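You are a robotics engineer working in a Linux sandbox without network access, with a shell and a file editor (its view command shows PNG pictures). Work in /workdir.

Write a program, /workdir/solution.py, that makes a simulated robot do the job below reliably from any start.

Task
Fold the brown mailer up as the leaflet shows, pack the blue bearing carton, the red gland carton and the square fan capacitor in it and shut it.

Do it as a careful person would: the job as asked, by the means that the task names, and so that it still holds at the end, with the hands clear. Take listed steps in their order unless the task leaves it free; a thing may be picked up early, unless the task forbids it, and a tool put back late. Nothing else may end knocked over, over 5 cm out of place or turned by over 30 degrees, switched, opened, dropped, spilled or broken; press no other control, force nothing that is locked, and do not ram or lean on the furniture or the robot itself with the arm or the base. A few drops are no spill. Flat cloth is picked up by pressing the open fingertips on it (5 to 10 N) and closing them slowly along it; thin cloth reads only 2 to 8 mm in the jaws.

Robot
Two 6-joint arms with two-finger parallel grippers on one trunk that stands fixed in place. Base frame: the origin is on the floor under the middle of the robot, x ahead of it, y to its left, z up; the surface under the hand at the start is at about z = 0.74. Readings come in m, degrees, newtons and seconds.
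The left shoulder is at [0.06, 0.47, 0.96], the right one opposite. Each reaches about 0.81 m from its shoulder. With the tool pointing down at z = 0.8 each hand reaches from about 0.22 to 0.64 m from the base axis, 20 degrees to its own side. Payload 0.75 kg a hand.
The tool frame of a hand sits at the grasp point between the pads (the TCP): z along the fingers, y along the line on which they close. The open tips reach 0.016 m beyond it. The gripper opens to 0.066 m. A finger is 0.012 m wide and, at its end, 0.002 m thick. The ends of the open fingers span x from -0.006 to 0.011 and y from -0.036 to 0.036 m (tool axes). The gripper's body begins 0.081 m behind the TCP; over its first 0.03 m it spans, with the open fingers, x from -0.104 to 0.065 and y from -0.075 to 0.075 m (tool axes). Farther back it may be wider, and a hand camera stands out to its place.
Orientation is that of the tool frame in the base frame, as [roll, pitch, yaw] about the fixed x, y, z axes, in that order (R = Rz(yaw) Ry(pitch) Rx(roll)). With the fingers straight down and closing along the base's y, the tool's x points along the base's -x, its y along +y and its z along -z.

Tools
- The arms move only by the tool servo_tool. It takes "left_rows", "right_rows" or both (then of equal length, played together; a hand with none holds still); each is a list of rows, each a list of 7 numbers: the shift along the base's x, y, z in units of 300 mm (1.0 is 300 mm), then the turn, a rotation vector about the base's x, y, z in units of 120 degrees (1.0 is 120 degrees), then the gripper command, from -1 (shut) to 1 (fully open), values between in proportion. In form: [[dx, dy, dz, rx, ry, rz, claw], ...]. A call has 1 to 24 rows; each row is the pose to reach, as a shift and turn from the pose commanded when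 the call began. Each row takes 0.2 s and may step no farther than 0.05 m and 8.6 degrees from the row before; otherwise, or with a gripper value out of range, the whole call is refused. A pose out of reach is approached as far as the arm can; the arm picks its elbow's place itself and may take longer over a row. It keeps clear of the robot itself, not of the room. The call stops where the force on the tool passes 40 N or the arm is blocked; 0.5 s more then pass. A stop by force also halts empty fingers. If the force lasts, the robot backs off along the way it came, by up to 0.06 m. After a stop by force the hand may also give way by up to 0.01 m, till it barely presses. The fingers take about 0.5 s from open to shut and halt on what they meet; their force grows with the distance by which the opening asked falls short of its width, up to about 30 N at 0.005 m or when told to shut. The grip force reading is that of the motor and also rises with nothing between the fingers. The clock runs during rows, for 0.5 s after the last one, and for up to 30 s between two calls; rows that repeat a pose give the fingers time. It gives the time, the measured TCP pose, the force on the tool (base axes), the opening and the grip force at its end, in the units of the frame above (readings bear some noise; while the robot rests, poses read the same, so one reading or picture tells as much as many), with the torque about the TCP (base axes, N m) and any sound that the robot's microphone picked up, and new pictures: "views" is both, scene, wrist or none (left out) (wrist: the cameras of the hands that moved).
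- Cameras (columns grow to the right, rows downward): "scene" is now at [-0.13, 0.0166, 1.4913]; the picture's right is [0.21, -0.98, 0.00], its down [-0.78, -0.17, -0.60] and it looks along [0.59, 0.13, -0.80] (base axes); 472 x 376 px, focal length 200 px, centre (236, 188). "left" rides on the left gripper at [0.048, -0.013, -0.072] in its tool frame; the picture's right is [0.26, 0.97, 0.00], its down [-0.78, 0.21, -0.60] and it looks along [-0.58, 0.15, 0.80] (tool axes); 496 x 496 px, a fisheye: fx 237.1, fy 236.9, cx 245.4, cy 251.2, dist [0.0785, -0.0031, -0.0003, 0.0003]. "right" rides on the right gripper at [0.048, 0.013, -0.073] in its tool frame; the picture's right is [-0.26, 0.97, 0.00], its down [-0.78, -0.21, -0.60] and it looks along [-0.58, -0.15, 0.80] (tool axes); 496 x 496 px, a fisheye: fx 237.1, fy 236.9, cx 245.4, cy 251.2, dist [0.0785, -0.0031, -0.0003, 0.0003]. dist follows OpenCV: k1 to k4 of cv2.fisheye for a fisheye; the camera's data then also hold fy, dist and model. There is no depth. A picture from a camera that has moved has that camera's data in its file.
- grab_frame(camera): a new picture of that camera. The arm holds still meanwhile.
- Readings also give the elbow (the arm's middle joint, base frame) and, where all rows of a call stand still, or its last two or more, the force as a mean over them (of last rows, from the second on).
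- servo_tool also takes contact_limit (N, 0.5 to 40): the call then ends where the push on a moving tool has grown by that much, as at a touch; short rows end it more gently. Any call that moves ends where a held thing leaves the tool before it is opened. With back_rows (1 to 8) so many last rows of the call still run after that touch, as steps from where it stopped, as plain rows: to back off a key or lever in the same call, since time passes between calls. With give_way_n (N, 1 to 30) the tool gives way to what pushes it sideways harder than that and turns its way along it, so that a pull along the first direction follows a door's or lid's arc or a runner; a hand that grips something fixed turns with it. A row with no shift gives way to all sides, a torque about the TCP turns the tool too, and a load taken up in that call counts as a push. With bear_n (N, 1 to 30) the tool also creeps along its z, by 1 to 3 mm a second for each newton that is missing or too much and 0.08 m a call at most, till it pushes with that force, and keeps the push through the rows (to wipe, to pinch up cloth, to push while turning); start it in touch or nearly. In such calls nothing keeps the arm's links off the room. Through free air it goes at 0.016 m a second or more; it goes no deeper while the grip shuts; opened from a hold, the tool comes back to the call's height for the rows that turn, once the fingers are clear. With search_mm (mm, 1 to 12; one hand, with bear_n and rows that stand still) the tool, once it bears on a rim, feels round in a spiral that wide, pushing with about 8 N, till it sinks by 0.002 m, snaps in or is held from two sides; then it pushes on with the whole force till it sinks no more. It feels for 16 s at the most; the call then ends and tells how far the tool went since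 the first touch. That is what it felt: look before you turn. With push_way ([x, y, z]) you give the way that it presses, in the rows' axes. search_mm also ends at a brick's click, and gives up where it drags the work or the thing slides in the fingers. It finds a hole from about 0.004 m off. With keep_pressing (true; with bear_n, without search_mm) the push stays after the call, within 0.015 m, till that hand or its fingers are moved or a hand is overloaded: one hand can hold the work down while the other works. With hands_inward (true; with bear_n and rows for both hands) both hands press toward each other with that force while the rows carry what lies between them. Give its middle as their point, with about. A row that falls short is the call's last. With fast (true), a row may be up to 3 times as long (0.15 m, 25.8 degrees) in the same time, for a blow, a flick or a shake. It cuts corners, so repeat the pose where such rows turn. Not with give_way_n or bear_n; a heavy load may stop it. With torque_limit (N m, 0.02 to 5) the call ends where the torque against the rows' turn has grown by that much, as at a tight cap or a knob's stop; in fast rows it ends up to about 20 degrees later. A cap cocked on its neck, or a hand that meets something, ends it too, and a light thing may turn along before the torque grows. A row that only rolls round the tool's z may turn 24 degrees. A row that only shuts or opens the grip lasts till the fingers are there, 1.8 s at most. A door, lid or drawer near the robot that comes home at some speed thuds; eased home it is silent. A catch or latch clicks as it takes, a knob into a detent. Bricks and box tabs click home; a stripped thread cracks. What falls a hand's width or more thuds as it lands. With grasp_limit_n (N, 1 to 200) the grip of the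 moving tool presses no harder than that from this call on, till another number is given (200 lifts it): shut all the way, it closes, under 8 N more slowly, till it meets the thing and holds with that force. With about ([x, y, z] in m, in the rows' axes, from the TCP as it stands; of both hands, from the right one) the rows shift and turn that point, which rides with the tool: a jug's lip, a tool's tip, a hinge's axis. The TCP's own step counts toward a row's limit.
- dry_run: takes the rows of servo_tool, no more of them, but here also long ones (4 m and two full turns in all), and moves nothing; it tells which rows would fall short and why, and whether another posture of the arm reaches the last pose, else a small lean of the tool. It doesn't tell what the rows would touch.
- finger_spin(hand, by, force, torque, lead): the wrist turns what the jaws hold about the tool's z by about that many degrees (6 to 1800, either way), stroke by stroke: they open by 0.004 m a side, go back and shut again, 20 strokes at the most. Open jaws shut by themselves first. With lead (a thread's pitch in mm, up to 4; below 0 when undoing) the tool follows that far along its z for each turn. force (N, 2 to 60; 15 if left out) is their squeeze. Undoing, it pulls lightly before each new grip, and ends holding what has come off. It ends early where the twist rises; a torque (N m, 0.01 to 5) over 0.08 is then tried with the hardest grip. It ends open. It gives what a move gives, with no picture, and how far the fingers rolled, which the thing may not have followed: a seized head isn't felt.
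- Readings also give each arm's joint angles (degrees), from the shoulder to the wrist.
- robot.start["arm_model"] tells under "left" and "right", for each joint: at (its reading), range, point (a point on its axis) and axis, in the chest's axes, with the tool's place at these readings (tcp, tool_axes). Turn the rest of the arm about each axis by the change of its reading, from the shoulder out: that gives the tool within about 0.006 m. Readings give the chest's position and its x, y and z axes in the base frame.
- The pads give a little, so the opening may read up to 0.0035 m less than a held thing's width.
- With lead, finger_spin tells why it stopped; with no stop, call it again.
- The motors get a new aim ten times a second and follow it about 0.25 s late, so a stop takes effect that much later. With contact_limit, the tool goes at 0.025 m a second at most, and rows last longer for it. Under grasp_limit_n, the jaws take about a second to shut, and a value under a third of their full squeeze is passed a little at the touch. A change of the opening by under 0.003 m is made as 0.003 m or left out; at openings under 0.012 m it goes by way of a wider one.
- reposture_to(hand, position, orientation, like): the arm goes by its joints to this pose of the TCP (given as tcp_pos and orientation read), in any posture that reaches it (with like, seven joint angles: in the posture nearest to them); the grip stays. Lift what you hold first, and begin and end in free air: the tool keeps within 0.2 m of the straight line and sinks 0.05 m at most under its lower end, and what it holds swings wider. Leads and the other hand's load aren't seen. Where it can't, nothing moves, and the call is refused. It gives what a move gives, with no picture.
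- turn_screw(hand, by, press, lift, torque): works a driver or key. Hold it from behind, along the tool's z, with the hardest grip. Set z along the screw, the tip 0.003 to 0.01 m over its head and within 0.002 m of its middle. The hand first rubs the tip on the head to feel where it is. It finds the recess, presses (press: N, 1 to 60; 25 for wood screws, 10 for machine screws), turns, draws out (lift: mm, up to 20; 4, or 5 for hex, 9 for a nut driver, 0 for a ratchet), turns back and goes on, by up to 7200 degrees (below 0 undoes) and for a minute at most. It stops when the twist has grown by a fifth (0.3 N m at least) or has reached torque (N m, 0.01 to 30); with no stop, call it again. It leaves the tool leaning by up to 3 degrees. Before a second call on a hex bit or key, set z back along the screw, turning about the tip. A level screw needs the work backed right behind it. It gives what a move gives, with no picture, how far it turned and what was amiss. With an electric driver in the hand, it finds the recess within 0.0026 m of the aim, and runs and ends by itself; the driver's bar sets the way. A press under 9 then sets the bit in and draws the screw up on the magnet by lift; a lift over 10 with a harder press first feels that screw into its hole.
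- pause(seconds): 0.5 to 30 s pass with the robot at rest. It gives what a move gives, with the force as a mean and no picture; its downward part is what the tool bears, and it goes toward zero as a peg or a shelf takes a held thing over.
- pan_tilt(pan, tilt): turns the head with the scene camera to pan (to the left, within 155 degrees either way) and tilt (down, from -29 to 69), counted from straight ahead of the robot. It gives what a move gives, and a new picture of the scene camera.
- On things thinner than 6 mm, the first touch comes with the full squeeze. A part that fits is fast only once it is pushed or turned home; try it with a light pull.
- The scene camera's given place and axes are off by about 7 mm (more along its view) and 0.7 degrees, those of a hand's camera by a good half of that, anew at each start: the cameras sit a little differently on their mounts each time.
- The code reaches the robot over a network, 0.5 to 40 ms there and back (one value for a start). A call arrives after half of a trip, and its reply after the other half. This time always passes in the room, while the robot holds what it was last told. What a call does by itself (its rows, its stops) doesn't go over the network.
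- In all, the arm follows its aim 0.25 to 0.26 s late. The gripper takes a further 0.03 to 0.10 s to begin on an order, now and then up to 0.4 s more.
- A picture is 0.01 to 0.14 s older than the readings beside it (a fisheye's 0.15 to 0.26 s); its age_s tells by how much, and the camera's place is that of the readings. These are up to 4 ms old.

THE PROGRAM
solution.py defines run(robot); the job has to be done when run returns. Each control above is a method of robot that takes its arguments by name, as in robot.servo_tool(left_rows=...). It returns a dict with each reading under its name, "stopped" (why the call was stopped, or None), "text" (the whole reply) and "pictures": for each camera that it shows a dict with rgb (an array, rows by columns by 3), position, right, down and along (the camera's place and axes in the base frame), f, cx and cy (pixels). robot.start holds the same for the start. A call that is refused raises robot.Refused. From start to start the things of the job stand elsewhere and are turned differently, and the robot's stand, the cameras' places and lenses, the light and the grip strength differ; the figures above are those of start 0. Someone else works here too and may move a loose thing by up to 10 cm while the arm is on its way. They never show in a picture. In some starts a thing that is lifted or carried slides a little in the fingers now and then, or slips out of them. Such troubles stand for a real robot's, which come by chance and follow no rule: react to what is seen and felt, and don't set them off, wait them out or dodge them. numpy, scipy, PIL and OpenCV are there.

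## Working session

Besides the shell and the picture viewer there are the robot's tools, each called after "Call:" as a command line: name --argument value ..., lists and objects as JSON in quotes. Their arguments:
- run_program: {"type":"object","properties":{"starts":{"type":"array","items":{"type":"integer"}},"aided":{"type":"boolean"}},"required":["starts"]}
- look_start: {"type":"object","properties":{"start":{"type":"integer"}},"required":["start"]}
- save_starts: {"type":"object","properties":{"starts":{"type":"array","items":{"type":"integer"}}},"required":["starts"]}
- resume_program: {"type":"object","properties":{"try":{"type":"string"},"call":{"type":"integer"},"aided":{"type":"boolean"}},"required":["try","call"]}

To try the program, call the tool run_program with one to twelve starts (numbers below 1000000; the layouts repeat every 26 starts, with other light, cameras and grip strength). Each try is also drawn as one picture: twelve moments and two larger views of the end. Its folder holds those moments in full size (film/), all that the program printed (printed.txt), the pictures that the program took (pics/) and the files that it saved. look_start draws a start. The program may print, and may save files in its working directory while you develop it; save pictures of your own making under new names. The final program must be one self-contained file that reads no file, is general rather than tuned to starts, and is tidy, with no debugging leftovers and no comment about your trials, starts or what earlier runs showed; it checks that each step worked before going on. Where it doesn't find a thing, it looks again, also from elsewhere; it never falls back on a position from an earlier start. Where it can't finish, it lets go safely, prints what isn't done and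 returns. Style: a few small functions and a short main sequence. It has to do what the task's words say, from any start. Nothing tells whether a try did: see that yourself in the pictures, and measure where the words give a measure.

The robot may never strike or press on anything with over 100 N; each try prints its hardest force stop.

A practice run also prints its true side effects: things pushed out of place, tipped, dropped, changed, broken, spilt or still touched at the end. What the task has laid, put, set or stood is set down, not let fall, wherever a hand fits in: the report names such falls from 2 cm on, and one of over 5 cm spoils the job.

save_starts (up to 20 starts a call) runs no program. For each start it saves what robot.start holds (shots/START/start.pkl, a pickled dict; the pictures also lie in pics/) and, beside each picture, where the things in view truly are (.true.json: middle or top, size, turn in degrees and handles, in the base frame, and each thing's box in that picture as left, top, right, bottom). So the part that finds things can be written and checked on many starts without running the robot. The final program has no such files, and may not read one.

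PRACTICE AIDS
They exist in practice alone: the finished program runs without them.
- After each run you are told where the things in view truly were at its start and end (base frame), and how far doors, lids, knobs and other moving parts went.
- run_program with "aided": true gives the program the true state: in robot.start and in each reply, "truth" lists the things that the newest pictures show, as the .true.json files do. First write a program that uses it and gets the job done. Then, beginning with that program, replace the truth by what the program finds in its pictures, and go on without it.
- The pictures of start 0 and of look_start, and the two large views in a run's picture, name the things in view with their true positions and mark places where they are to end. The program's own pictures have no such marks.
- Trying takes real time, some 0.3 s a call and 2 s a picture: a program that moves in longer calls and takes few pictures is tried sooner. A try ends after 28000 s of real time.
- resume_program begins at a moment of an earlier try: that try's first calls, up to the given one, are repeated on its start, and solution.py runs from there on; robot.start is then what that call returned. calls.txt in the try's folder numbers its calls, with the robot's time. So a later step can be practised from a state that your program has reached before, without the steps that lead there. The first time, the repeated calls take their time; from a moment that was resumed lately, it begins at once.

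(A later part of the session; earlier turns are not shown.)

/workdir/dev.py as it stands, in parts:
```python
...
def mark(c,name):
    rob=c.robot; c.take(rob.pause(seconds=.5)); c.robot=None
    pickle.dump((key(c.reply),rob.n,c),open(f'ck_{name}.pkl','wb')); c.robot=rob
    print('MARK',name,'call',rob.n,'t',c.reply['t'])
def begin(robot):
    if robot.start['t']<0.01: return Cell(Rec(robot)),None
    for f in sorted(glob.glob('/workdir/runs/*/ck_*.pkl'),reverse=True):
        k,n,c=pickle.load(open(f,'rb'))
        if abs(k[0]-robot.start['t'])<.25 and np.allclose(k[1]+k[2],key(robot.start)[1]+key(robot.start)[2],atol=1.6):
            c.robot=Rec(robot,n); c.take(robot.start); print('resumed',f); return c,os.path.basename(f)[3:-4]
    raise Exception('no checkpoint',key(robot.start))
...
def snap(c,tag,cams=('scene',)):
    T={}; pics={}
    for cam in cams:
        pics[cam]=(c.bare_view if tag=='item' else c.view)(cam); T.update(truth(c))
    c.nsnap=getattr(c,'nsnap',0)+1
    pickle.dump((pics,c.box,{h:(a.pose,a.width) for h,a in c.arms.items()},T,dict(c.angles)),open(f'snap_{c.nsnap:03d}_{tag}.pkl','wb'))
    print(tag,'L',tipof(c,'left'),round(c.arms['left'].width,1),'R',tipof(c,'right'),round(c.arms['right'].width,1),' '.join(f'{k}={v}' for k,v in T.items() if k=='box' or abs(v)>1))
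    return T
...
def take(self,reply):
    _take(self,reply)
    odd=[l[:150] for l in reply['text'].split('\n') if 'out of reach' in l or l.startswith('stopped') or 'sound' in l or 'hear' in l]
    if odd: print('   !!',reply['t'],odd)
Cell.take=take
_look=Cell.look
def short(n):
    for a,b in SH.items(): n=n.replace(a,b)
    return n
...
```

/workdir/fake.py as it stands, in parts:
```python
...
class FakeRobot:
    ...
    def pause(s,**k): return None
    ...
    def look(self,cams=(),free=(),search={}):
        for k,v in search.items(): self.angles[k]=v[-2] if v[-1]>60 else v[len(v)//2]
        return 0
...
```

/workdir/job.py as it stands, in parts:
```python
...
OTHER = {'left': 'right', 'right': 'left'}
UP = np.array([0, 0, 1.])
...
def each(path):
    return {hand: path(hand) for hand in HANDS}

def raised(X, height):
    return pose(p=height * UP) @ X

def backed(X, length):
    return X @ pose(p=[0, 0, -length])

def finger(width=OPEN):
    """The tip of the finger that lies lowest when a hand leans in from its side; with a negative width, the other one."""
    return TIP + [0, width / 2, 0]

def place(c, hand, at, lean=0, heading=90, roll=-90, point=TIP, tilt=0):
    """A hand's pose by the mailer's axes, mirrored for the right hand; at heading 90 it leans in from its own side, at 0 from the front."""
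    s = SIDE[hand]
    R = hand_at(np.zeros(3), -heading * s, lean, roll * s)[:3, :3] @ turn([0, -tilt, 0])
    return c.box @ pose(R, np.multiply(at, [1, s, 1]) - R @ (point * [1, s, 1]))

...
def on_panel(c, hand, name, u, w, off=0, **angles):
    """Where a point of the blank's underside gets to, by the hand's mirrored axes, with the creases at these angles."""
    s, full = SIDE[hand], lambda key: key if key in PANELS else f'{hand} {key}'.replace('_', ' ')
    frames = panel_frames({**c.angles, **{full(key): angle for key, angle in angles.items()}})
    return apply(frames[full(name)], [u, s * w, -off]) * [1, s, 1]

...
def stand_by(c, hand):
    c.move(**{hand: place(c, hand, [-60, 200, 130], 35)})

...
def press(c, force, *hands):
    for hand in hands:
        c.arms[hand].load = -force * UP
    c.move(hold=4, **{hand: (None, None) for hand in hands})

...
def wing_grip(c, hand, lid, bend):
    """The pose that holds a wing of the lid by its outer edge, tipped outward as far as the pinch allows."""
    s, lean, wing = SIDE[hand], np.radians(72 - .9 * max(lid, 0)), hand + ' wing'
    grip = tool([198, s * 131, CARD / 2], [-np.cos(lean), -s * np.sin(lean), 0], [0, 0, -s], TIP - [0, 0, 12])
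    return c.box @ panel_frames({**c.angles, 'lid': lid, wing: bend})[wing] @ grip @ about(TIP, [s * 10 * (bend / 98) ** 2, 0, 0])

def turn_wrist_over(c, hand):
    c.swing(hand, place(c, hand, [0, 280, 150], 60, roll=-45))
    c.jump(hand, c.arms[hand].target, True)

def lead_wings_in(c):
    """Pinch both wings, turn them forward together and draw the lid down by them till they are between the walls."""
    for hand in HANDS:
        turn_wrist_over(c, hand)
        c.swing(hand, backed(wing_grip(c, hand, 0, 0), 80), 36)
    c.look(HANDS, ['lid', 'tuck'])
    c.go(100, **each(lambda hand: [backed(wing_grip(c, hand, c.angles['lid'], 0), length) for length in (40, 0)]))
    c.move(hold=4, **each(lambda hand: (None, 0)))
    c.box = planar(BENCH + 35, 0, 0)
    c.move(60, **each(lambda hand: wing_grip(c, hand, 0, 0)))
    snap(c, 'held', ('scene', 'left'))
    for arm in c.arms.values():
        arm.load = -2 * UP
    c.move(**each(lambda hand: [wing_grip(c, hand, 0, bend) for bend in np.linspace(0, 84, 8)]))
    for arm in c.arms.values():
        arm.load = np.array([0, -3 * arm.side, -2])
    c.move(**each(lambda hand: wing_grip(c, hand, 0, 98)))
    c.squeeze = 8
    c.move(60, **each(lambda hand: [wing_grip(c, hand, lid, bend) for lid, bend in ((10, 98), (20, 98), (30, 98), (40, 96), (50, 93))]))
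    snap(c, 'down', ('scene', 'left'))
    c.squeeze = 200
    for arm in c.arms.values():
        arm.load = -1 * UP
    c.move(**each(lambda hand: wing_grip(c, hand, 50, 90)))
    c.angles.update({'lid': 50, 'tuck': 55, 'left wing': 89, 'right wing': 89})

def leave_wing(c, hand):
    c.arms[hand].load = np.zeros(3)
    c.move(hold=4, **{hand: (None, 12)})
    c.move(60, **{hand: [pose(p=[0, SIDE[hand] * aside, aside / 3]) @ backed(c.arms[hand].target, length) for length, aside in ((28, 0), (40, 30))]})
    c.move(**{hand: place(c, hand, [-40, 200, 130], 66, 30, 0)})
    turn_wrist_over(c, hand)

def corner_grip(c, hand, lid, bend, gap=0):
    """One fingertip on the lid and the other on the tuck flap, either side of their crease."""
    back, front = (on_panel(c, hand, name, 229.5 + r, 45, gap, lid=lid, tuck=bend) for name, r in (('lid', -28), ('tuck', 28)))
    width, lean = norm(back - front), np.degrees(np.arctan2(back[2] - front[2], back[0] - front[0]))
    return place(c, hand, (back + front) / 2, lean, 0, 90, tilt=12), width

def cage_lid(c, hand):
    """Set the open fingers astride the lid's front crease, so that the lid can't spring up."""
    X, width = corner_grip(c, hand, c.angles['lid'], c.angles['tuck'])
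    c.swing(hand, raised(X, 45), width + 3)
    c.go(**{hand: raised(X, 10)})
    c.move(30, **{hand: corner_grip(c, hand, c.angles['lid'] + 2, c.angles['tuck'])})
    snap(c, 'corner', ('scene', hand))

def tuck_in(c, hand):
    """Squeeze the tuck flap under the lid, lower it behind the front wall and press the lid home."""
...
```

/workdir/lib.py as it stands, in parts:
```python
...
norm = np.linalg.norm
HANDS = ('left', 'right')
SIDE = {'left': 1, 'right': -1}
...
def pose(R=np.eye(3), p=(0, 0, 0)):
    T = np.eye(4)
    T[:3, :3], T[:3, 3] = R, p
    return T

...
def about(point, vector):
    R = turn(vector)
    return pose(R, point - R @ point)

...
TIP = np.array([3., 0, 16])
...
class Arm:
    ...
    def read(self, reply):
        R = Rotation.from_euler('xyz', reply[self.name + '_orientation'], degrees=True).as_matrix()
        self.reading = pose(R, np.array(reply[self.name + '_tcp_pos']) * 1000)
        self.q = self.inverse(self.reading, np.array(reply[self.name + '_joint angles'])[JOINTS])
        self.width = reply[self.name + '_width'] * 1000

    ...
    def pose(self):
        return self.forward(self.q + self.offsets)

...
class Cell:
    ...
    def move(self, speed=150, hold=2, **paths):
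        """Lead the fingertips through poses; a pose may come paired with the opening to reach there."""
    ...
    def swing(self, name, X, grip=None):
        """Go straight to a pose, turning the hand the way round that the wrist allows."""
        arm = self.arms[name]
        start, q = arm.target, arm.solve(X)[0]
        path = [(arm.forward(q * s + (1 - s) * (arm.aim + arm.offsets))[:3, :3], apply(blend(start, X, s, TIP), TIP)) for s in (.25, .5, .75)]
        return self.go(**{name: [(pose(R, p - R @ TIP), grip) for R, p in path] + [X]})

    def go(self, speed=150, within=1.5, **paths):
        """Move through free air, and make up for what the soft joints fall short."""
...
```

```bash
cd /workdir && python3 - <<'EOF'
s=open('dev.py').read()
s=s.replace("""    if odd: print('   !!',reply['t'],odd)
""","""    if odd: print('   !!',reply['t'],odd)
    big={h[0]:np.r_[reply[h+'_contact_force']].round() for h in HANDS if norm(reply[h+'_contact_force'])>LOUD[0]}
    if big and 'grab' not in reply['text'][:40]: print('   F',reply['t'],*[f'{k}{v}' for k,v in big.items()])
LOUD=[28]
""")
open('dev.py','w').write(s)
EOF
cat > solution.py <<'EOF'
import sys; sys.path.insert(0,'/workdir')
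from job import *
def run(robot):
    s=robot.start
    print(s['text'])
    r=robot.pause(seconds=.5); print(r['text'])
    for g in (-1,-.7):
        r=robot.servo_tool(right_rows=[[0,0,0,0,0,0,g]]*5,grasp_limit_n=200); print(r['text'])
EOF
```

```text
(no output)
```

Call:
resume_program --try "040_start25" --call 746 --aided true

```text
start 25: the program ran to its end; ended at 944 s after 3 calls; force stops 0; side effects: spares box right dust is still touched; spares box left dust is still touched; picture: runs/041_start25/film.png
truly, at the start (base frame, m): brown mailer middle [0.243, 0.058, 0.741], turned -94.0 degrees; blue bearing carton middle [0.4, 0.296, 0.748], turned 110.0 degrees; brown mailer inside top [0.247, 0.058, 0.743], turned -94.0 degrees; red gland carton middle [0.571, 0.367, 0.749], turned 108.0 degrees; square fan capacitor middle [0.488, -0.165, 0.748], turned -101.0 degrees; brown mailer right back ear middle [0.321, -0.068, 0.741], turned to 0.0 degrees (shut 90.0, open 0.0); brown mailer right outer wall middle [0.234, -0.072, 0.741], turned to -0.0 degrees (shut 90.0, open 0.0); brown mailer right wall top middle [0.231, -0.107, 0.741], turned to 0.0 degrees (shut 90.0, open 0.0); brown mailer back wall middle [0.331, 0.052, 0.741], turned to -0.0 degrees (shut 90.0, open 0.0); brown mailer right inner wall middle [0.229, -0.141, 0.741], turned to 0.0 degrees (shut 90.0, open 0.0); brown mailer right lid wing middle [0.409, -0.064, 0.741], turned to 0.0 degrees (shut 90.0, open 0.0); brown mailer right front ear middle [0.148, -0.056, 0.741], turned to -0.0 degrees (shut 90.0, open 0.0); brown mailer left inner wall middle [0.256, 0.257, 0.741], turned to 0.0 degrees (shut 90.0, open 0.0); brown mailer lid middle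 [0.417, 0.046, 0.741], turned to -0.0 degrees (shut 90.0, open 0.0); brown mailer front wall middle [0.155, 0.064, 0.741], turned to -0.0 degrees (shut 90.0, open 0.0); brown mailer left wall top middle [0.254, 0.222, 0.741], turned to 0.0 degrees (shut 90.0, open 0.0)
truly, at the end (base frame, m): brown mailer middle [0.393, -0.032, 0.755], turned -101.0 degrees; blue bearing carton middle [0.37, -0.061, 0.767], turned -101.0 degrees; brown mailer inside top [0.397, -0.032, 0.757], turned -101.0 degrees; red gland carton middle [0.385, 0.006, 0.763], turned 170.0 degrees; brown mailer right lid wing middle [0.376, -0.112, 0.844], turned to 87.8 degrees (shut 90.0, open 0.0); brown mailer left lid wing middle [0.408, 0.06, 0.833], turned to 87.8 degrees (shut 90.0, open 0.0); brown mailer left wall top middle [0.41, 0.066, 0.813], turned to 79.9 degrees (shut 90.0, open 0.0); brown mailer right wall top middle [0.375, -0.121, 0.824], turned to 94.0 degrees (shut 90.0, open 0.0); brown mailer right front ear middle [0.345, -0.117, 0.791], turned to 89.5 degrees (shut 90.0, open 0.0); brown mailer left inner wall middle [0.41, 0.06, 0.783], turned to 99.5 degrees (shut 90.0, open 0.0); brown mailer left outer wall middle [0.411, 0.067, 0.781], turned to 89.5 degrees (shut 90.0, open 0.0); brown mailer right outer wall middle [0.375, -0.126, 0.793], turned to 89.4 degrees (shut 90.0, open 0.0); brown mailer right inner wall middle [0.376, -0.119, 0.793], turned to 85.4 degrees (shut 90.0, open 0.0); brown mailer tuck flap middle [0.34, -0.013, 0.887], turned to 51.5 degrees (shut 90.0, open 0.0); brown mailer lid middle [0.407, -0.028, 0.856], turned to 46.0 degrees (shut 90.0, open 0.0); brown mailer front wall middle [0.337, -0.019, 0.786], turned to 89.5 degrees (shut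 90.0, open 0.0)
truly, parts that move: brown mailer right back ear turns from 90 (shut) to 0 (open) degrees: 0 at the start, 0 to 0 on the way, 0 at the end; brown mailer right outer wall turns from 90 (shut) to 0 (open) degrees: -0 at the start, -0 to 89.6 on the way, 89.4 at the end; brown mailer right wall top turns from 90 (shut) to 0 (open) degrees: 0 at the start, 0 to 94.3 on the way, 94 at the end; brown mailer back wall turns from 90 (shut) to 0 (open) degrees: -0 at the start, -0 to 91.1 on the way, 91.1 at the end; brown mailer right inner wall turns from 90 (shut) to 0 (open) degrees: 0 at the start, 0 to 85.4 on the way, 85.4 at the end; brown mailer right lid wing turns from 90 (shut) to 0 (open) degrees: 0 at the start, -4.3 to 93.4 on the way, 87.8 at the end; brown mailer right front ear turns from 90 (shut) to 0 (open) degrees: -0 at the start, -0 to 89.5 on the way, 89.5 at the end; brown mailer left inner wall turns from 90 (shut) to 0 (open) degrees: 0 at the start, 0 to 99.5 on the way, 99.5 at the end
3.4, 74.8, 175.0]
left_contact_force: [-3.9, -14.6, 0.1]
left_mean force: [-4.19, -14.39, 0.04]
left_moment: [-0.1, -0.27, -0.06]
left_width: 0.002
left_grip_force: 20.8
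left_joint angles: [70.0, 41.2, 0.0, 111.3, 68.1, -62.2, -24.6]
left_elbow: [0.143, 0.2421, 1.1471]
right_tcp_pos: [0.3385, -0.1033, 0.8553]
right_orientation: [165.1, 77.4, 178.7]
right_contact_force: [8.2, 26.4, -12.7]
right_mean force: [7.74, 26.12, -12.28]
right_moment: [-0.05, 0.42, 0.0]
right_width: 0.0149
right_grip_force: 6.8
right_joint angles: [74.4, 34.1, 0.0, 123.5, 66.8, -67.7, -17.8]
right_elbow: [0.1181, -0.2601, 1.1751]
chest position: [0.0, -0.0002, 0.9601]
chest axes: [[1.0, 0.0, 0.0], [0.0, 1.0, 0.0], [0.0, 0.0, 1.0]]
head pan, tilt: [-0.1, 54.0]
t: 942.8
left_tcp_pos: [0.3783, 0.0708, 0.8296]
left_orientation: [-173.0, 74.9, 175.1]
left_contact_force: [-4.4, -16.0, -0.2]
left_mean force: [-4.54, -15.15, -0.11]
left_moment: [-0.09, -0.27, -0.04]
left_width: 0.002
left_grip_force: 21.2
left_joint angles: [70.1, 41.1, 0.0, 111.2, 67.9, -62.1, -24.6]
left_elbow: [0.142, 0.242, 1.1471]
right_tcp_pos: [0.3375, -0.1025, 0.8563]
right_orientation: [164.9, 77.5, 178.8]
right_contact_force: [7.9, 25.2, -6.7]
right_mean force: [8.22, 26.23, -7.57]
right_moment: [-0.11, 0.27, -0.11]
right_width: 0.0083
right_grip_force: 17.2
right_joint angles: [74.5, 34.0, 0.0, 123.6, 66.6, -67.8, -17.7]
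right_elbow: [0.1181, -0.261, 1.1751]
right joints allow a turn about the tool's z of: [190.0, -150.0]
chest position: [0.0, -0.0002, 0.9601]
chest axes: [[1.0, 0.0, 0.0], [0.0, 1.0, 0.0], [0.0, 0.0, 1.0]]
head pan, tilt: [-0.1, 54.0]
t: 944.3
left_tcp_pos: [0.379, 0.0716, 0.8295]
left_orientation: [-172.9, 74.8, 175.4]
left_contact_force: [-3.6, -15.9, -0.4]
left_mean force: [-3.57, -15.28, -0.15]
left_moment: [-0.08, -0.18, -0.02]
left_width: 0.002
left_grip_force: 21.5
left_joint angles: [70.0, 41.1, 0.0, 111.2, 68.1, -62.1, -24.7]
left_elbow: [0.1429, 0.2431, 1.1469]
right_tcp_pos: [0.3375, -0.1039, 0.8562]
right_orientation: [164.5, 77.6, 178.2]
right_contact_force: [6.2, 16.3, -9.3]
right_mean force: [6.47, 20.17, -10.19]
right_moment: [-0.06, 0.36, 0.24]
right_width: 0.0129
right_grip_force: 7.3
right_joint angles: [74.6, 34.0, 0.0, 123.8, 66.7, -68.0, -17.5]
right_elbow: [0.1181, -0.261, 1.1751]
right joints allow a turn about the tool's z of: [190.0, -150.0]
chest position: [0.0, -0.0002, 0.9601]
chest axes: [[1.0, 0.0, 0.0], [0.0, 1.0, 0.0], [0.0, 0.0, 1.0]]
head pan, tilt: [-0.1, 54.0]
```

```bash
cd /workdir; head -24 runs/041_start25/printed.txt | cut -c1-420; tail -5 runs/041_start25/calls.txt; sed -n 744,749p runs/040_start25/calls.txt
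```

```text
t: 940.1
left_tcp_pos: [0.3793, 0.073, 0.8282]
left_orientation: [-173.6, 74.8, 174.9]
left_contact_force: [-4.8, -14.4, -0.6]
left_mean force: [-4.37, -13.76, -0.02]
left_moment: [-0.15, -0.29, 0.08]
left_width: 0.002
left_grip_force: 20.6
left_joint angles: [70.0, 41.2, 0.0, 111.3, 68.1, -62.2, -24.6]
left_elbow: [0.143, 0.2421, 1.1471]
right_tcp_pos: [0.3386, -0.1031, 0.8552]
right_orientation: [165.1, 77.4, 178.6]
right_contact_force: [8.0, 26.5, -13.1]
right_mean force: [8.38, 26.47, -12.54]
right_moment: [-0.09, 0.5, -0.12]
right_width: 0.0152
right_grip_force: 7.8
right_joint angles: [74.4, 34.1, 0.0, 123.4, 66.8, -67.7, -17.8]
right_elbow: [0.1181, -0.2601, 1.1751]
right joints allow a turn about the tool's z of: [190.0, -150.0]
chest position: [0.0, -0.0002, 0.9601]
chest axes: [[1.0, 0.0, 0.0], [0.0, 1.0, 0.0], [0.0, 0.0, 1.0]]
head pan, tilt: [-0.1, 54.0]
t: 941.1
745 937.8 s servo_tool
746 940.1 s servo_tool
747 941.1 s pause
748 942.8 s servo_tool
749 944.3 s servo_tool
744 936.2 s servo_tool
745 937.8 s servo_tool
746 940.1 s servo_tool
747 941.3 s servo_tool
748 944.1 s servo_tool
749 947.5 s servo_tool
```

```bash
cd /workdir && ls runs/041_start25/film runs/041_start25/pics | tail -30; python3 - <<'EOF'
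import re
t=open('/workdir/runs/041_start25/printed.txt').read()
print([l[:200] for l in t.split('\n') if 'stop' in l or 'heard' in l or 'reach' in l])
EOF
```

```text
runs/041_start25/film:
00_889s.png
01_889s.png
02_889s.png
03_936s.png
04_936s.png
05_936s.png
06_936s.png
07_936s.png
08_936s.png
09_944s.png
10_944s.png
11_944s.png
[]ls: cannot access 'runs/041_start25/pics': No such file or directory
```

View /workdir/runs/041_start25/film.png

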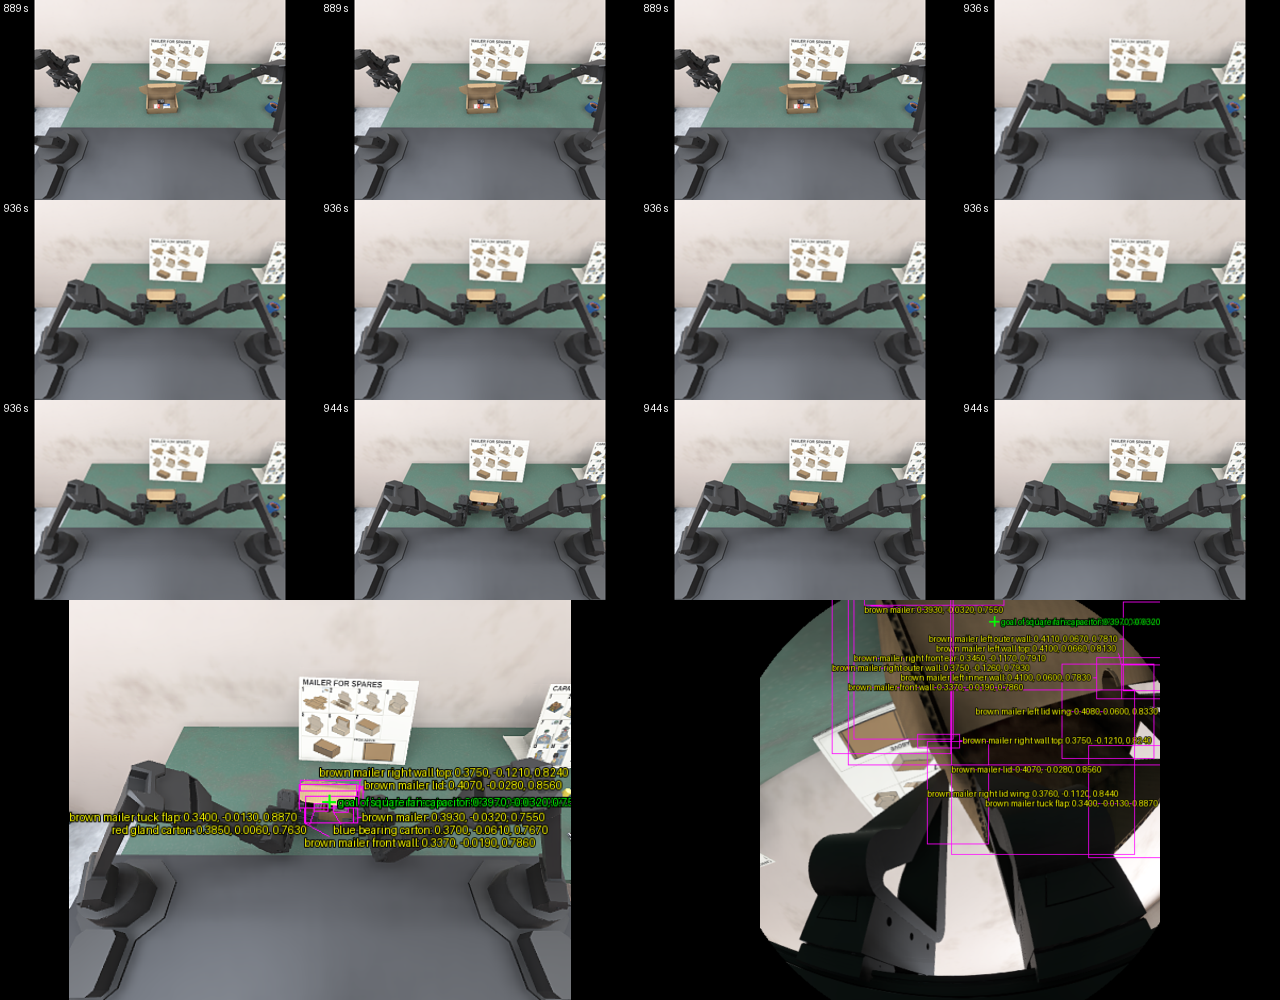

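```bash
cd /workdir
python3 - <<'EOF'
s=open('job.py').read()
a=s.index('def leave_wing'); b=s.index('def corner_grip')
s=s[:a]+'''def leave_wing(c, hand):
    X = c.arms[hand].target
    c.arms[hand].load = np.zeros(3)
    c.move(hold=4, **{hand: (None, 26)})
    c.move(60, **{hand: [pose(p=shift) @ X for shift in ([-36, 0, 10], [-44, 40 * SIDE[hand], 22])]})
    c.move(**{hand: place(c, hand, [-40, 200, 130], 66, 30, 0)})
    turn_wrist_over(c, hand)

'''+s[b:]
s=s.replace("about(TIP, [s * 10 * (bend / 98) ** 2, 0, 0])","about(TIP, [s * np.interp(bend, [60, 89, 98], [0, 4, 10]), 0, 0])")
s=s.replace("c.move(**each(lambda hand: wing_grip(c, hand, 50, 90)))","c.move(**each(lambda hand: wing_grip(c, hand, 50, 89)))")
open('job.py','w').write(s)
EOF
cat > solution.py <<'EOF'
import sys; sys.path.insert(0,'/workdir')
from job import *
def run(robot):
    c,at=begin(robot)
    lead_wings_in(c)
    mark(c,'led')
    leave_wing(c,'right')
    snap(c,'one',('scene','left'))
    cage_lid(c,'right')
    leave_wing(c,'left')
    stand_by(c,'left')
    snap(c,'caged',('scene','left','right'))
    mark(c,'caged')
    tuck_in(c,'right')
    stand_by(c,'right')
    snap(c,'end',('scene','left','right'))
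    mark(c,'shut')
EOF
python3 fake.py tucked | grep -v jump
```

```text
  lead_wings_in:507 {'hands': 18}
  lead_wings_in:509 {'hands': 18, 'l plate wrist': 13, 'r plate wrist': 13}
MARK led 20
  leave_wing:521 {'r plate wrist': 14}
  leave_wing:521 {'l plate wrist': 14}
MARK caged 38
MARK shut 48
```

Call:
resume_program --try "038_start25" --call 718 --aided true

```text
start 25: the program ran to its end; ended at 1009 s after 81 calls; force stops 0; side effects: none; picture: runs/042_start25/film.png
truly, at the start (base frame, m): brown mailer middle [0.243, 0.058, 0.741], turned -94.0 degrees; blue bearing carton middle [0.4, 0.296, 0.748], turned 110.0 degrees; brown mailer inside top [0.247, 0.058, 0.743], turned -94.0 degrees; red gland carton middle [0.571, 0.367, 0.749], turned 108.0 degrees; square fan capacitor middle [0.488, -0.165, 0.748], turned -101.0 degrees; brown mailer right back ear middle [0.321, -0.068, 0.741], turned to 0.0 degrees (shut 90.0, open 0.0); brown mailer right outer wall middle [0.234, -0.072, 0.741], turned to -0.0 degrees (shut 90.0, open 0.0); brown mailer right wall top middle [0.231, -0.107, 0.741], turned to 0.0 degrees (shut 90.0, open 0.0); brown mailer back wall middle [0.331, 0.052, 0.741], turned to -0.0 degrees (shut 90.0, open 0.0); brown mailer right inner wall middle [0.229, -0.141, 0.741], turned to 0.0 degrees (shut 90.0, open 0.0); brown mailer right lid wing middle [0.409, -0.064, 0.741], turned to 0.0 degrees (shut 90.0, open 0.0); brown mailer right front ear middle [0.148, -0.056, 0.741], turned to -0.0 degrees (shut 90.0, open 0.0); brown mailer left inner wall middle [0.256, 0.257, 0.741], turned to 0.0 degrees (shut 90.0, open 0.0); brown mailer lid middle [0.417, 0.046, 0.741], turned to -0.0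 degrees (shut 90.0, open 0.0); brown mailer front wall middle [0.155, 0.064, 0.741], turned to -0.0 degrees (shut 90.0, open 0.0); brown mailer left wall top middle [0.254, 0.222, 0.741], turned to 0.0 degrees (shut 90.0, open 0.0)
truly, at the end (base frame, m): brown mailer middle [0.458, 0.006, 0.741], turned -79.0 degrees; blue bearing carton middle [0.45, -0.03, 0.751], turned -80.0 degrees; brown mailer inside top [0.462, 0.007, 0.743], turned -79.0 degrees; red gland carton middle [0.439, 0.039, 0.752], turned -169.0 degrees; square fan capacitor middle [0.486, 0.016, 0.751], turned 104.0 degrees; brown mailer left wall top middle [0.44, 0.1, 0.805], turned to 80.0 degrees (shut 90.0, open 0.0); brown mailer left lid wing middle [0.437, 0.091, 0.809], turned to 88.4 degrees (shut 90.0, open 0.0); brown mailer left outer wall middle [0.44, 0.103, 0.773], turned to 89.6 degrees (shut 90.0, open 0.0); brown mailer right lid wing middle [0.47, -0.081, 0.809], turned to 88.4 degrees (shut 90.0, open 0.0); brown mailer right wall top middle [0.476, -0.088, 0.804], turned to 94.0 degrees (shut 90.0, open 0.0); brown mailer right outer wall middle [0.476, -0.091, 0.773], turned to 89.6 degrees (shut 90.0, open 0.0); brown mailer right inner wall middle [0.475, -0.084, 0.773], turned to 85.4 degrees (shut 90.0, open 0.0); brown mailer tuck flap middle [0.392, -0.007, 0.842], turned to 54.0 degrees (shut 90.0, open 0.0); brown mailer lid middle [0.464, 0.007, 0.83], turned to 61.5 degrees (shut 90.0, open 0.0); brown mailer front wall middle [0.402, -0.005, 0.773], turned to 90.1 degrees (shut 90.0, open 0.0); leaflet middle [0.713, -0.125, 0.873], turned -94.0 degrees
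truly, parts that move: brown mailer right back ear turns from 90 (shut) to 0 (open) degrees: 0 at the start, 0 to 89.5 on the way, 89.5 at the end; brown mailer right outer wall turns from 90 (shut) to 0 (open) degrees: -0 at the start, -0 to 89.6 on the way, 89.6 at the end; brown mailer right wall top turns from 90 (shut) to 0 (open) degrees: 0 at the start, 0 to 94.3 on the way, 94 at the end; brown mailer back wall turns from 90 (shut) to 0 (open) degrees: -0 at the start, -0 to 91.2 on the way, 91.2 at the end; brown mailer right inner wall turns from 90 (shut) to 0 (open) degrees: 0 at the start, 0 to 85.4 on the way, 85.4 at the end; brown mailer right lid wing turns from 90 (shut) to 0 (open) degrees: 0 at the start, -4.4 to 94.3 on the way, 88.4 at the end; brown mailer right front ear turns from 90 (shut) to 0 (open) degrees: -0 at the start, -0 to 89.5 on the way, 89.5 at the end; brown mailer left inner wall turns from 90 (shut) to 0 (open) degrees: 0 at the start, 0 to 99.4 on the way, 99.2 at the end
 2.0 R [-29.  -44.4 132. ] 51.2 box=([0.415, 0.0, 0.743], -3.0, 1) Lwing=89.6 Ltop=80.0 LfrontE=89.5 tuck=53.9 Linner=99.3 Louter=89.6 lid=47.3 Rwing=88.0 LbackE=89.5 Rtop=94.0 front=89.5 Rinner=85.3 Router=89.6
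caged L [-57.3 198.4 135.4] 26.4 R [-30.2 -44.1 131.7] 50.8 box=([0.415, 0.0, 0.741], -3.0, 0) tuck=57.6 lid=46.6 Rwing=88.0 Rtop=94.0 Rinner=85.3 Router=89.6 front=89.6 back=91.2 Lwing=88.0 Ltop=80.0 LfrontE=89.5 Louter=89.6
MARK caged call 774 t 985.9
lid55_62 L [-56.8 198.1 135.6] 26.4 R [-34.8 -43.8 118.4] 51.2 box=([0.415, 0.0, 0.741], -3.0, 0) tuck=78.3 lid=50.4 Rwing=88.1 Rtop=94.0 Rinner=85.3 Router=89.6 front=89.6 back=91.2 Lwing=88.1 Ltop=80.0 Louter=89.6
lid56_80 L [-56.6 197.8 135.9] 26.4 R [-33.7 -43.9 114.1] 44.9 box=([0.418, 0.0, 0.741], -2.0, 0) tuck=90.8 Rwing=88.1 lid=50.5 Rtop=94.0 Rinner=85.3 front=89.6 Router=89.6 back=91.2 Lwing=88.1 Ltop=80.0 Louter=89.6
lid56_100 L [-56.4 197.7 135.9] 26.4 R [-29.5 -43.1 111.7] 37.6 box=([0.424, 0.001, 0.741], 0.0, 0) tuck=97.7 Rwing=88.2 lid=52.9 Rtop=94.0 front=89.6 Rinner=85.3 Router=89.6 back=91.2 Lwing=88.2 Ltop=80.0 Louter=89.6
lid56_120 L [-56.2 197.6 136. ] 26.4 R [-23.5 -43.2 110.7] 29.7 box=([0.431, 0.002, 0.741], 2.0, 0) tuck=102.8 lid=55.8 Rwing=88.2 Rtop=94.0 front=89.6 Rinner=85.3 Router=89.6 back=91.2 Lwing=88.2 Ltop=80.0 Louter=89.6
lid62_120 L [-56.1 197.5 136. ] 26.4 R [-26.4 -43.  104.5] 30.7 box=([0.432, 0.002, 0.741], 2.0, 0) tuck=100.8 Rwing=88.3 lid=59.2 Rtop=94.0 front=89.6 Rinner=85.3 Router=89.6 back=91.2 Lwing=88.3 Ltop=80.0 Louter=89.6
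lid68_116 L [-56.  197.4 136. ] 26.4 R [-31.6 -43.1  91.4] 32.7 box=([0.434, 0.002, 0.741], 3.0, 0) tuck=90.5 lid=67.8 Rwing=88.5 Rtop=94.0 front=89.7 Rinner=85.4 Router=89.6 back=91.2 Lwing=88.5 Ltop=80.0 Louter=89.6
lid72_112 L [-55.9 197.3 136. ] 26.4 R [-33.6 -43.   85.3] 32.3 box=([0.435, 0.002, 0.741], 3.0, 0) tuck=86.5 lid=71.8 Rwing=88.6 front=89.7 Rtop=94.0 Rinner=85.4 Router=89.6 back=91.2 Lwing=88.6 Ltop=80.0 Louter=89.6
pressed L [-55.6 197.  135.9] 26.4 R [  3.8 -45.   67.8] 62.4 box=([0.46, 0.008, 0.741], 12.0, 0) tuck=54.1 lid=85.2 Rtop=94.0 front=90.0 Rwing=88.9 Rinner=85.4 Router=89.6 back=91.2 Lwing=88.9 Ltop=80.0 Louter=89.6 RfrontE=89.5 Linner=99.3
end L [-55.3 196.7 135.7] 26.4 R [ -58.9 -199.8  133.6] 62.4 box=([0.458, 0.006, 0.741], 11.0, 0) Ltop=80.0 Lwing=88.4 Louter=89.6 Linner=99.2 RfrontE=89.5 Rwing=88.4 Rtop=94.0 Router=89.6 Rinner=85.4 tuck=54.0 lid=61.5 front=90.1 back=91.2
MARK shut call 799 t 1008.9
```

```bash
cd /workdir && head -6 runs/042_start25/printed.txt | cut -c1-330; python3 show.py 042 "[76,77,79,81,82,84,85]" 4 400 ""
```

```text
resumed /workdir/runs/038_start25/ck_tucked.pkl
look l r n 309 moved 24.7 [380.2  -5.1   2.5] err [ 3.2 -0.1 -0.5] Linner=90/99.4 Rinner=90/85.1 Ltop=90/79.9 Rtop=90/94.3 Rwing=0/-4.3
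held L [ 56.3 119.9 137.8] 2.0 R [  57.6 -118.6  140.9] 2.0 box=([0.422, -0.004, 0.742], 1.0, 1) Rtop=94.1 Ltop=79.9 LbackE=89.5 RbackE=89.5 Louter=89.6 Router=89.6 Linner=99.3 lid=-1.4 Rinner=85.3
down L [-22.5  83.2  77.9] 4.0 R [-19.4 -82.2  82. ] 3.6 box=([0.422, 0.0, 0.741], 0.0, 0) Rwing=94.3 Lwing=95.3 Rtop=94.1 Ltop=79.9 LfrontE=89.5 RfrontE=89.5 Linner=99.3 Rinner=85.3 Louter=89.6 Router=89.6 RbackE=89.5 LbackE=89.5 lid=47.7 tuck=48.7
MARK led call 749 t 942.0
one L [-23.5  88.5  80.1] 2.0 R [   3.6 -278.9  157. ] 25.7 box=([0.416, -0.002, 0.743], -3.0, 1) Lwing=88.9 Ltop=80.0 LfrontE=89.5 Linner=99.3 Louter=89.6 LbackE=89.5 tuck=48.8 lid=46.6 front=89.5 back=91.2 Rwing=88.0 Rtop=94.0
```

View /workdir/v/a.png

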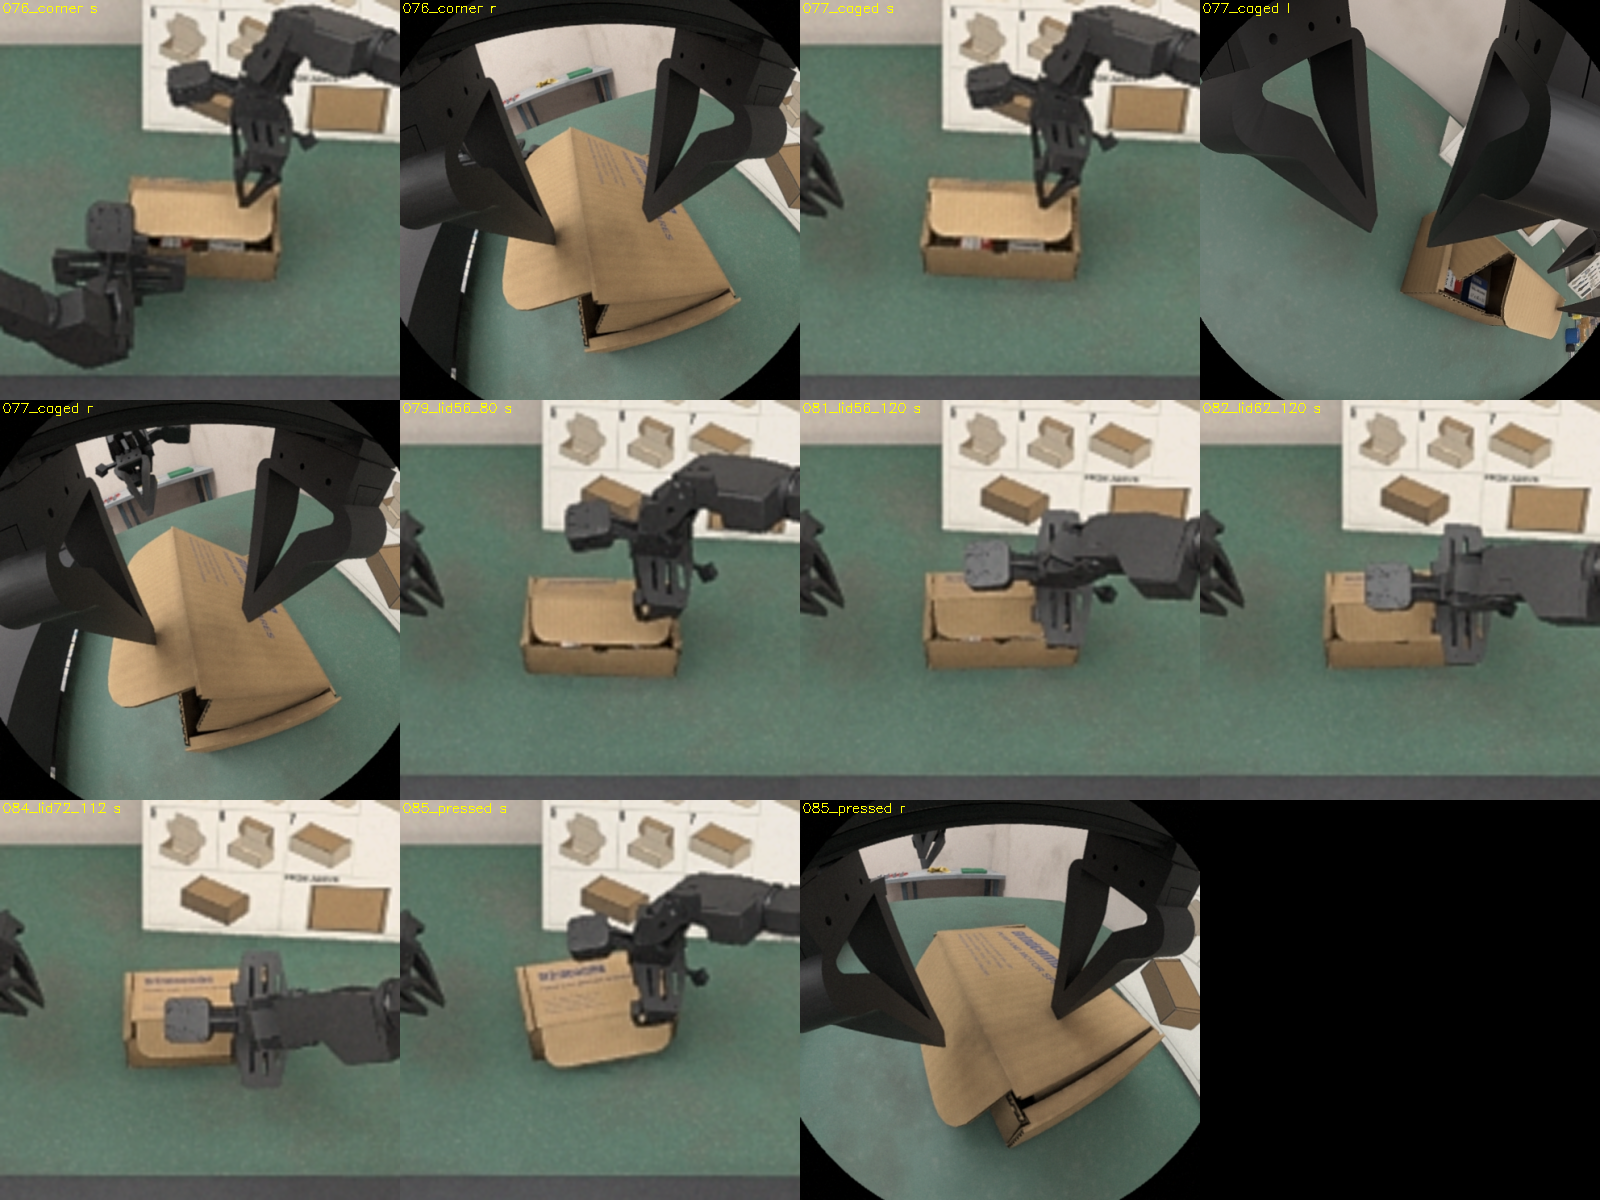

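```bash
cd /workdir
python3 - <<'EOF'
s=open('job.py').read()
a=s.index('def corner_grip')
s=s[:a]+'''def corner_grip(c, hand, lid, bend):
    """One fingertip on the lid and the other on the tuck flap, either side of their crease."""
    back, front = (on_panel(c, hand, name, 229.5 + r, 30, lid=lid, tuck=bend) for name, r in (('lid', -30), ('tuck', 30)))
    width, lean = norm(back - front), np.degrees(np.arctan2(back[2] - front[2], back[0] - front[0]))
    return place(c, hand, (back + front) / 2, lean, 0, 90, tilt=12), width

def cage_lid(c, hand):
    """Set the open fingers astride the lid's front crease, so that the lid can't spring up."""
    stand_by(c, hand)
    c.look([hand], ['lid', 'tuck'])
    X, width = corner_grip(c, hand, c.angles['lid'], c.angles['tuck'])
    c.swing(hand, raised(X, 45), width)
    c.go(**{hand: raised(X, 10)})
    c.arms[hand].load = -2 * UP
    c.move(30, **{hand: X})
    snap(c, 'corner', ('scene', hand))

def tuck_in(c, hand):
    """Squeeze the tuck flap under the lid, lower it behind the front wall and press the lid home."""
    start = np.array([c.angles['lid'], c.angles['tuck']])
    c.move(30, **{hand: [corner_grip(c, hand, *a) for a in np.linspace(start, [52, 112], 4)[1:]]})
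    for bend in (122, 131, 140, 150):
        c.move(30, **{hand: corner_grip(c, hand, 53, bend)})
        c.angles['lid'] = 53
        c.look([OTHER[hand]], ['lid'], {'tuck': np.arange(80, 150, 5)})
        snap(c, f'bend{bend}', ('scene', 'left'))
        if c.angles['tuck'] > 113:
            break
    for lid in (60, 66, 72):
        c.move(40, **{hand: corner_grip(c, hand, lid, bend)})
        snap(c, f'lid{lid}', ('left',))
    on_lid = lambda lid, lean, width: (place(c, hand, on_panel(c, hand, 'lid', 201, 30, lid=lid), lean, 0, 90, finger(-width), 12), width)
    c.move(40, **{hand: [on_lid(74, 30, 45), on_lid(82, 15, 62), on_lid(91, 8, 62)]})
    press(c, 10, hand)
    snap(c, 'pressed', ('scene', 'left'))
    press(c, 0, hand)
    c.move(**{hand: backed(c.arms[hand].target, 70)})
    c.angles.update({'lid': 88, 'tuck': 90})
'''
open('job.py','w').write(s)
EOF
cat > solution.py <<'EOF'
import sys; sys.path.insert(0,'/workdir')
from job import *
def run(robot):
    c,at=begin(robot)
    leave_wing(c,'right')
    cage_lid(c,'right')
    leave_wing(c,'left')
    stand_by(c,'left')
    c.look(['left'],['lid','tuck'])
    snap(c,'caged',('scene','left'))
    mark(c,'caged')
    tuck_in(c,'right')
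    stand_by(c,'right')
    c.look(HANDS,['lid'])
    snap(c,'end',('scene','left','right'))
    mark(c,'shut')
EOF
python3 fake.py led | grep -v jump
```

```text
  leave_wing:521 {'r plate wrist': 14}
  leave_wing:521 {'l plate wrist': 14}
MARK caged 21
MARK shut 31
```

Call:
resume_program --try "042_start25" --call 749 --aided true

```text
start 25: the program ran to its end; ended at 1025 s after 72 calls; force stops 0; side effects: none; picture: runs/043_start25/film.png
truly, at the start (base frame, m): brown mailer middle [0.243, 0.058, 0.741], turned -94.0 degrees; blue bearing carton middle [0.4, 0.296, 0.748], turned 110.0 degrees; brown mailer inside top [0.247, 0.058, 0.743], turned -94.0 degrees; red gland carton middle [0.571, 0.367, 0.749], turned 108.0 degrees; square fan capacitor middle [0.488, -0.165, 0.748], turned -101.0 degrees; brown mailer right back ear middle [0.321, -0.068, 0.741], turned to 0.0 degrees (shut 90.0, open 0.0); brown mailer right outer wall middle [0.234, -0.072, 0.741], turned to -0.0 degrees (shut 90.0, open 0.0); brown mailer right wall top middle [0.231, -0.107, 0.741], turned to 0.0 degrees (shut 90.0, open 0.0); brown mailer back wall middle [0.331, 0.052, 0.741], turned to -0.0 degrees (shut 90.0, open 0.0); brown mailer right inner wall middle [0.229, -0.141, 0.741], turned to 0.0 degrees (shut 90.0, open 0.0); brown mailer right lid wing middle [0.409, -0.064, 0.741], turned to 0.0 degrees (shut 90.0, open 0.0); brown mailer right front ear middle [0.148, -0.056, 0.741], turned to -0.0 degrees (shut 90.0, open 0.0); brown mailer left inner wall middle [0.256, 0.257, 0.741], turned to 0.0 degrees (shut 90.0, open 0.0); brown mailer lid middle [0.417, 0.046, 0.741], turned to -0.0 degrees (shut 90.0, open 0.0); brown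 mailer front wall middle [0.155, 0.064, 0.741], turned to -0.0 degrees (shut 90.0, open 0.0); brown mailer left wall top middle [0.254, 0.222, 0.741], turned to 0.0 degrees (shut 90.0, open 0.0)
truly, at the end (base frame, m): brown mailer middle [0.558, 0.087, 0.741], turned -67.0 degrees; blue bearing carton middle [0.556, 0.05, 0.751], turned -68.0 degrees; brown mailer inside top [0.562, 0.088, 0.743], turned -67.0 degrees; red gland carton middle [0.53, 0.12, 0.752], turned -158.0 degrees; square fan capacitor middle [0.581, 0.104, 0.751], turned 115.0 degrees; brown mailer left wall top middle [0.521, 0.174, 0.805], turned to 80.1 degrees (shut 90.0, open 0.0); brown mailer left lid wing middle [0.52, 0.166, 0.806], turned to 88.5 degrees (shut 90.0, open 0.0); brown mailer left outer wall middle [0.52, 0.178, 0.773], turned to 89.6 degrees (shut 90.0, open 0.0); brown mailer tuck flap middle [0.493, 0.06, 0.838], turned to 48.8 degrees (shut 90.0, open 0.0); brown mailer right wall top middle [0.594, -0.001, 0.804], turned to 93.8 degrees (shut 90.0, open 0.0); brown mailer right lid wing middle [0.587, 0.004, 0.806], turned to 88.4 degrees (shut 90.0, open 0.0); brown mailer front wall middle [0.506, 0.065, 0.773], turned to 91.2 degrees (shut 90.0, open 0.0); brown mailer lid middle [0.563, 0.089, 0.827], turned to 64.8 degrees (shut 90.0, open 0.0); leaflet middle [0.728, -0.126, 0.873], turned -97.0 degrees; brown mailer right outer wall middle [0.596, -0.004, 0.773], turned to 89.6 degrees (shut 90.0, open 0.0); brown mailer back wall middle [0.61, 0.108, 0.773], turned to 90.9 degrees (shut 90.0, open 0.0)
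truly, parts that move: brown mailer right back ear turns from 90 (shut) to 0 (open) degrees: 0 at the start, 0 to 0 on the way, 0 at the end; brown mailer right outer wall turns from 90 (shut) to 0 (open) degrees: -0 at the start, -0 to 89.6 on the way, 89.6 at the end; brown mailer right wall top turns from 90 (shut) to 0 (open) degrees: 0 at the start, 0 to 94.3 on the way, 93.8 at the end; brown mailer back wall turns from 90 (shut) to 0 (open) degrees: -0 at the start, -0 to 91.2 on the way, 90.9 at the end; brown mailer right inner wall turns from 90 (shut) to 0 (open) degrees: 0 at the start, 0 to 85.5 on the way, 85.5 at the end; brown mailer right lid wing turns from 90 (shut) to 0 (open) degrees: 0 at the start, -4.4 to 94.3 on the way, 88.4 at the end; brown mailer right front ear turns from 90 (shut) to 0 (open) degrees: -0 at the start, -0 to 89.5 on the way, 89.5 at the end; brown mailer left inner wall turns from 90 (shut) to 0 (open) degrees: 0 at the start, 0 to 99.4 on the way, 99.3 at the end
.  -1.9] Rinner=90/85.3 Ltop=90/80.0 Rtop=90/94.0
bend122 L [-60.9 198.3 135.5] 26.1 R [-37.8 -30.6 107.1] 30.7 box=([0.429, 0.002, 0.741], 1.0, 0) tuck=87.7 lid=59.8 Rwing=88.3 front=89.6 Rtop=94.0 Rinner=85.3 Router=89.6 Lwing=88.3 back=91.2 Ltop=80.0 Louter=89.6
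look l n 122 moved 16.8 [442.9   7.8   1.4] err [-2.1  2.8 -4.6] Rinner=90/85.3 Ltop=90/80.0 Rtop=90/94.0 tuck=90/84.6
bend131 L [-64.6 195.7 136.1] 26.1 R [-35.7 -34.  106.8] 28.1 box=([0.445, 0.005, 0.741], 6.0, 0) tuck=84.6 lid=61.0 Rwing=88.4 front=89.6 Rtop=94.0 Rinner=85.3 Router=89.6 Lwing=88.4 back=91.2 Ltop=80.0 Louter=89.6
look l n 162 moved 35.6 [465.3  12.7   9.9] err [ 3.3  0.7 -0.1] Rinner=90/85.3 Ltop=90/80.0 Rtop=90/94.0 lid=67/62.9 tuck=78/80.7
bend140 L [-57.9 201.8 136.5] 26.1 R [-45.8 -28.3 106.5] 22.4 box=([0.463, 0.012, 0.741], 10.0, 0) tuck=80.7 lid=62.9 front=89.6 Rwing=88.4 Rtop=94.0 Rinner=85.3 Router=89.6 Lwing=88.4 back=91.2 Ltop=80.0 Louter=89.6
look l n 177 moved 41.5 [491.3  22.7  18.9] err [ 2.3  0.7 -0.1] Rinner=90/85.3 Ltop=90/80.0 Rtop=90/94.0 tuck=73/75.8
bend150 L [-53.1 207.4 136.8] 26.1 R [-48.2 -28.7 106.3] 19.5 box=([0.489, 0.022, 0.741], 19.0, 0) tuck=75.8 lid=64.1 front=89.6 Rwing=88.4 Rtop=94.0 Rinner=85.3 Router=89.6 Lwing=88.4 back=91.2 Ltop=80.0 Louter=89.6
lid60 L [-52.9 207.2 137.2] 26.1 R [-21.  -30.1  98.8] 19.5 box=([0.51, 0.036, 0.741], 29.0, 0) tuck=74.6 lid=68.1 front=89.6 Rwing=88.5 Rtop=94.0 Rinner=85.3 Router=89.6 Lwing=88.5 back=91.2 Ltop=80.0 Louter=89.6
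lid66 L [-53.  207.1 137.6] 26.1 R [-24.6 -30.6  89.7] 19.8 box=([0.512, 0.036, 0.741], 30.0, 0) tuck=69.2 front=89.6 lid=72.9 Rwing=88.6 Rtop=94.0 Rinner=85.3 Router=89.6 Lwing=88.7 Ltop=80.0 back=91.2 Louter=89.6
lid72 L [-52.9 206.9 137.8] 26.1 R [-27.9 -30.8  80. ] 19.5 box=([0.512, 0.036, 0.741], 30.0, 0) tuck=67.2 front=89.6 lid=76.9 Rwing=88.7 Rtop=94.0 Rinner=85.3 Router=89.6 Lwing=88.7 Ltop=80.0 back=91.2 Louter=89.6
pressed L [-52.6 206.8 138.3] 26.1 R [  3.7 -27.9  66.6] 60.7 box=([0.558, 0.087, 0.741], 23.0, 0) tuck=44.8 front=91.2 Rtop=93.8 Rwing=88.9 Rinner=85.5 Router=89.6 lid=86.9 back=90.8 Ltop=80.1 Lwing=88.9 Louter=89.6
look l r n 141 moved 99.4 [561.2  86.6  22.1] err [ 3.2 -0.4 -0.9] Ltop=90/80.1 Rtop=90/93.8 lid=170/64.8 tuck=90/48.8
end L [-129.7  176.1  139. ] 26.1 R [-160.4 -227.8  126.1] 61.7 box=([0.558, 0.087, 0.741], 23.0, 0) Ltop=80.1 Lwing=88.5 Louter=89.6 tuck=48.8 Rtop=93.8 Rwing=88.4 front=91.2 lid=64.8 Router=89.6 back=90.9
MARK shut call 821 t 1024.8
```

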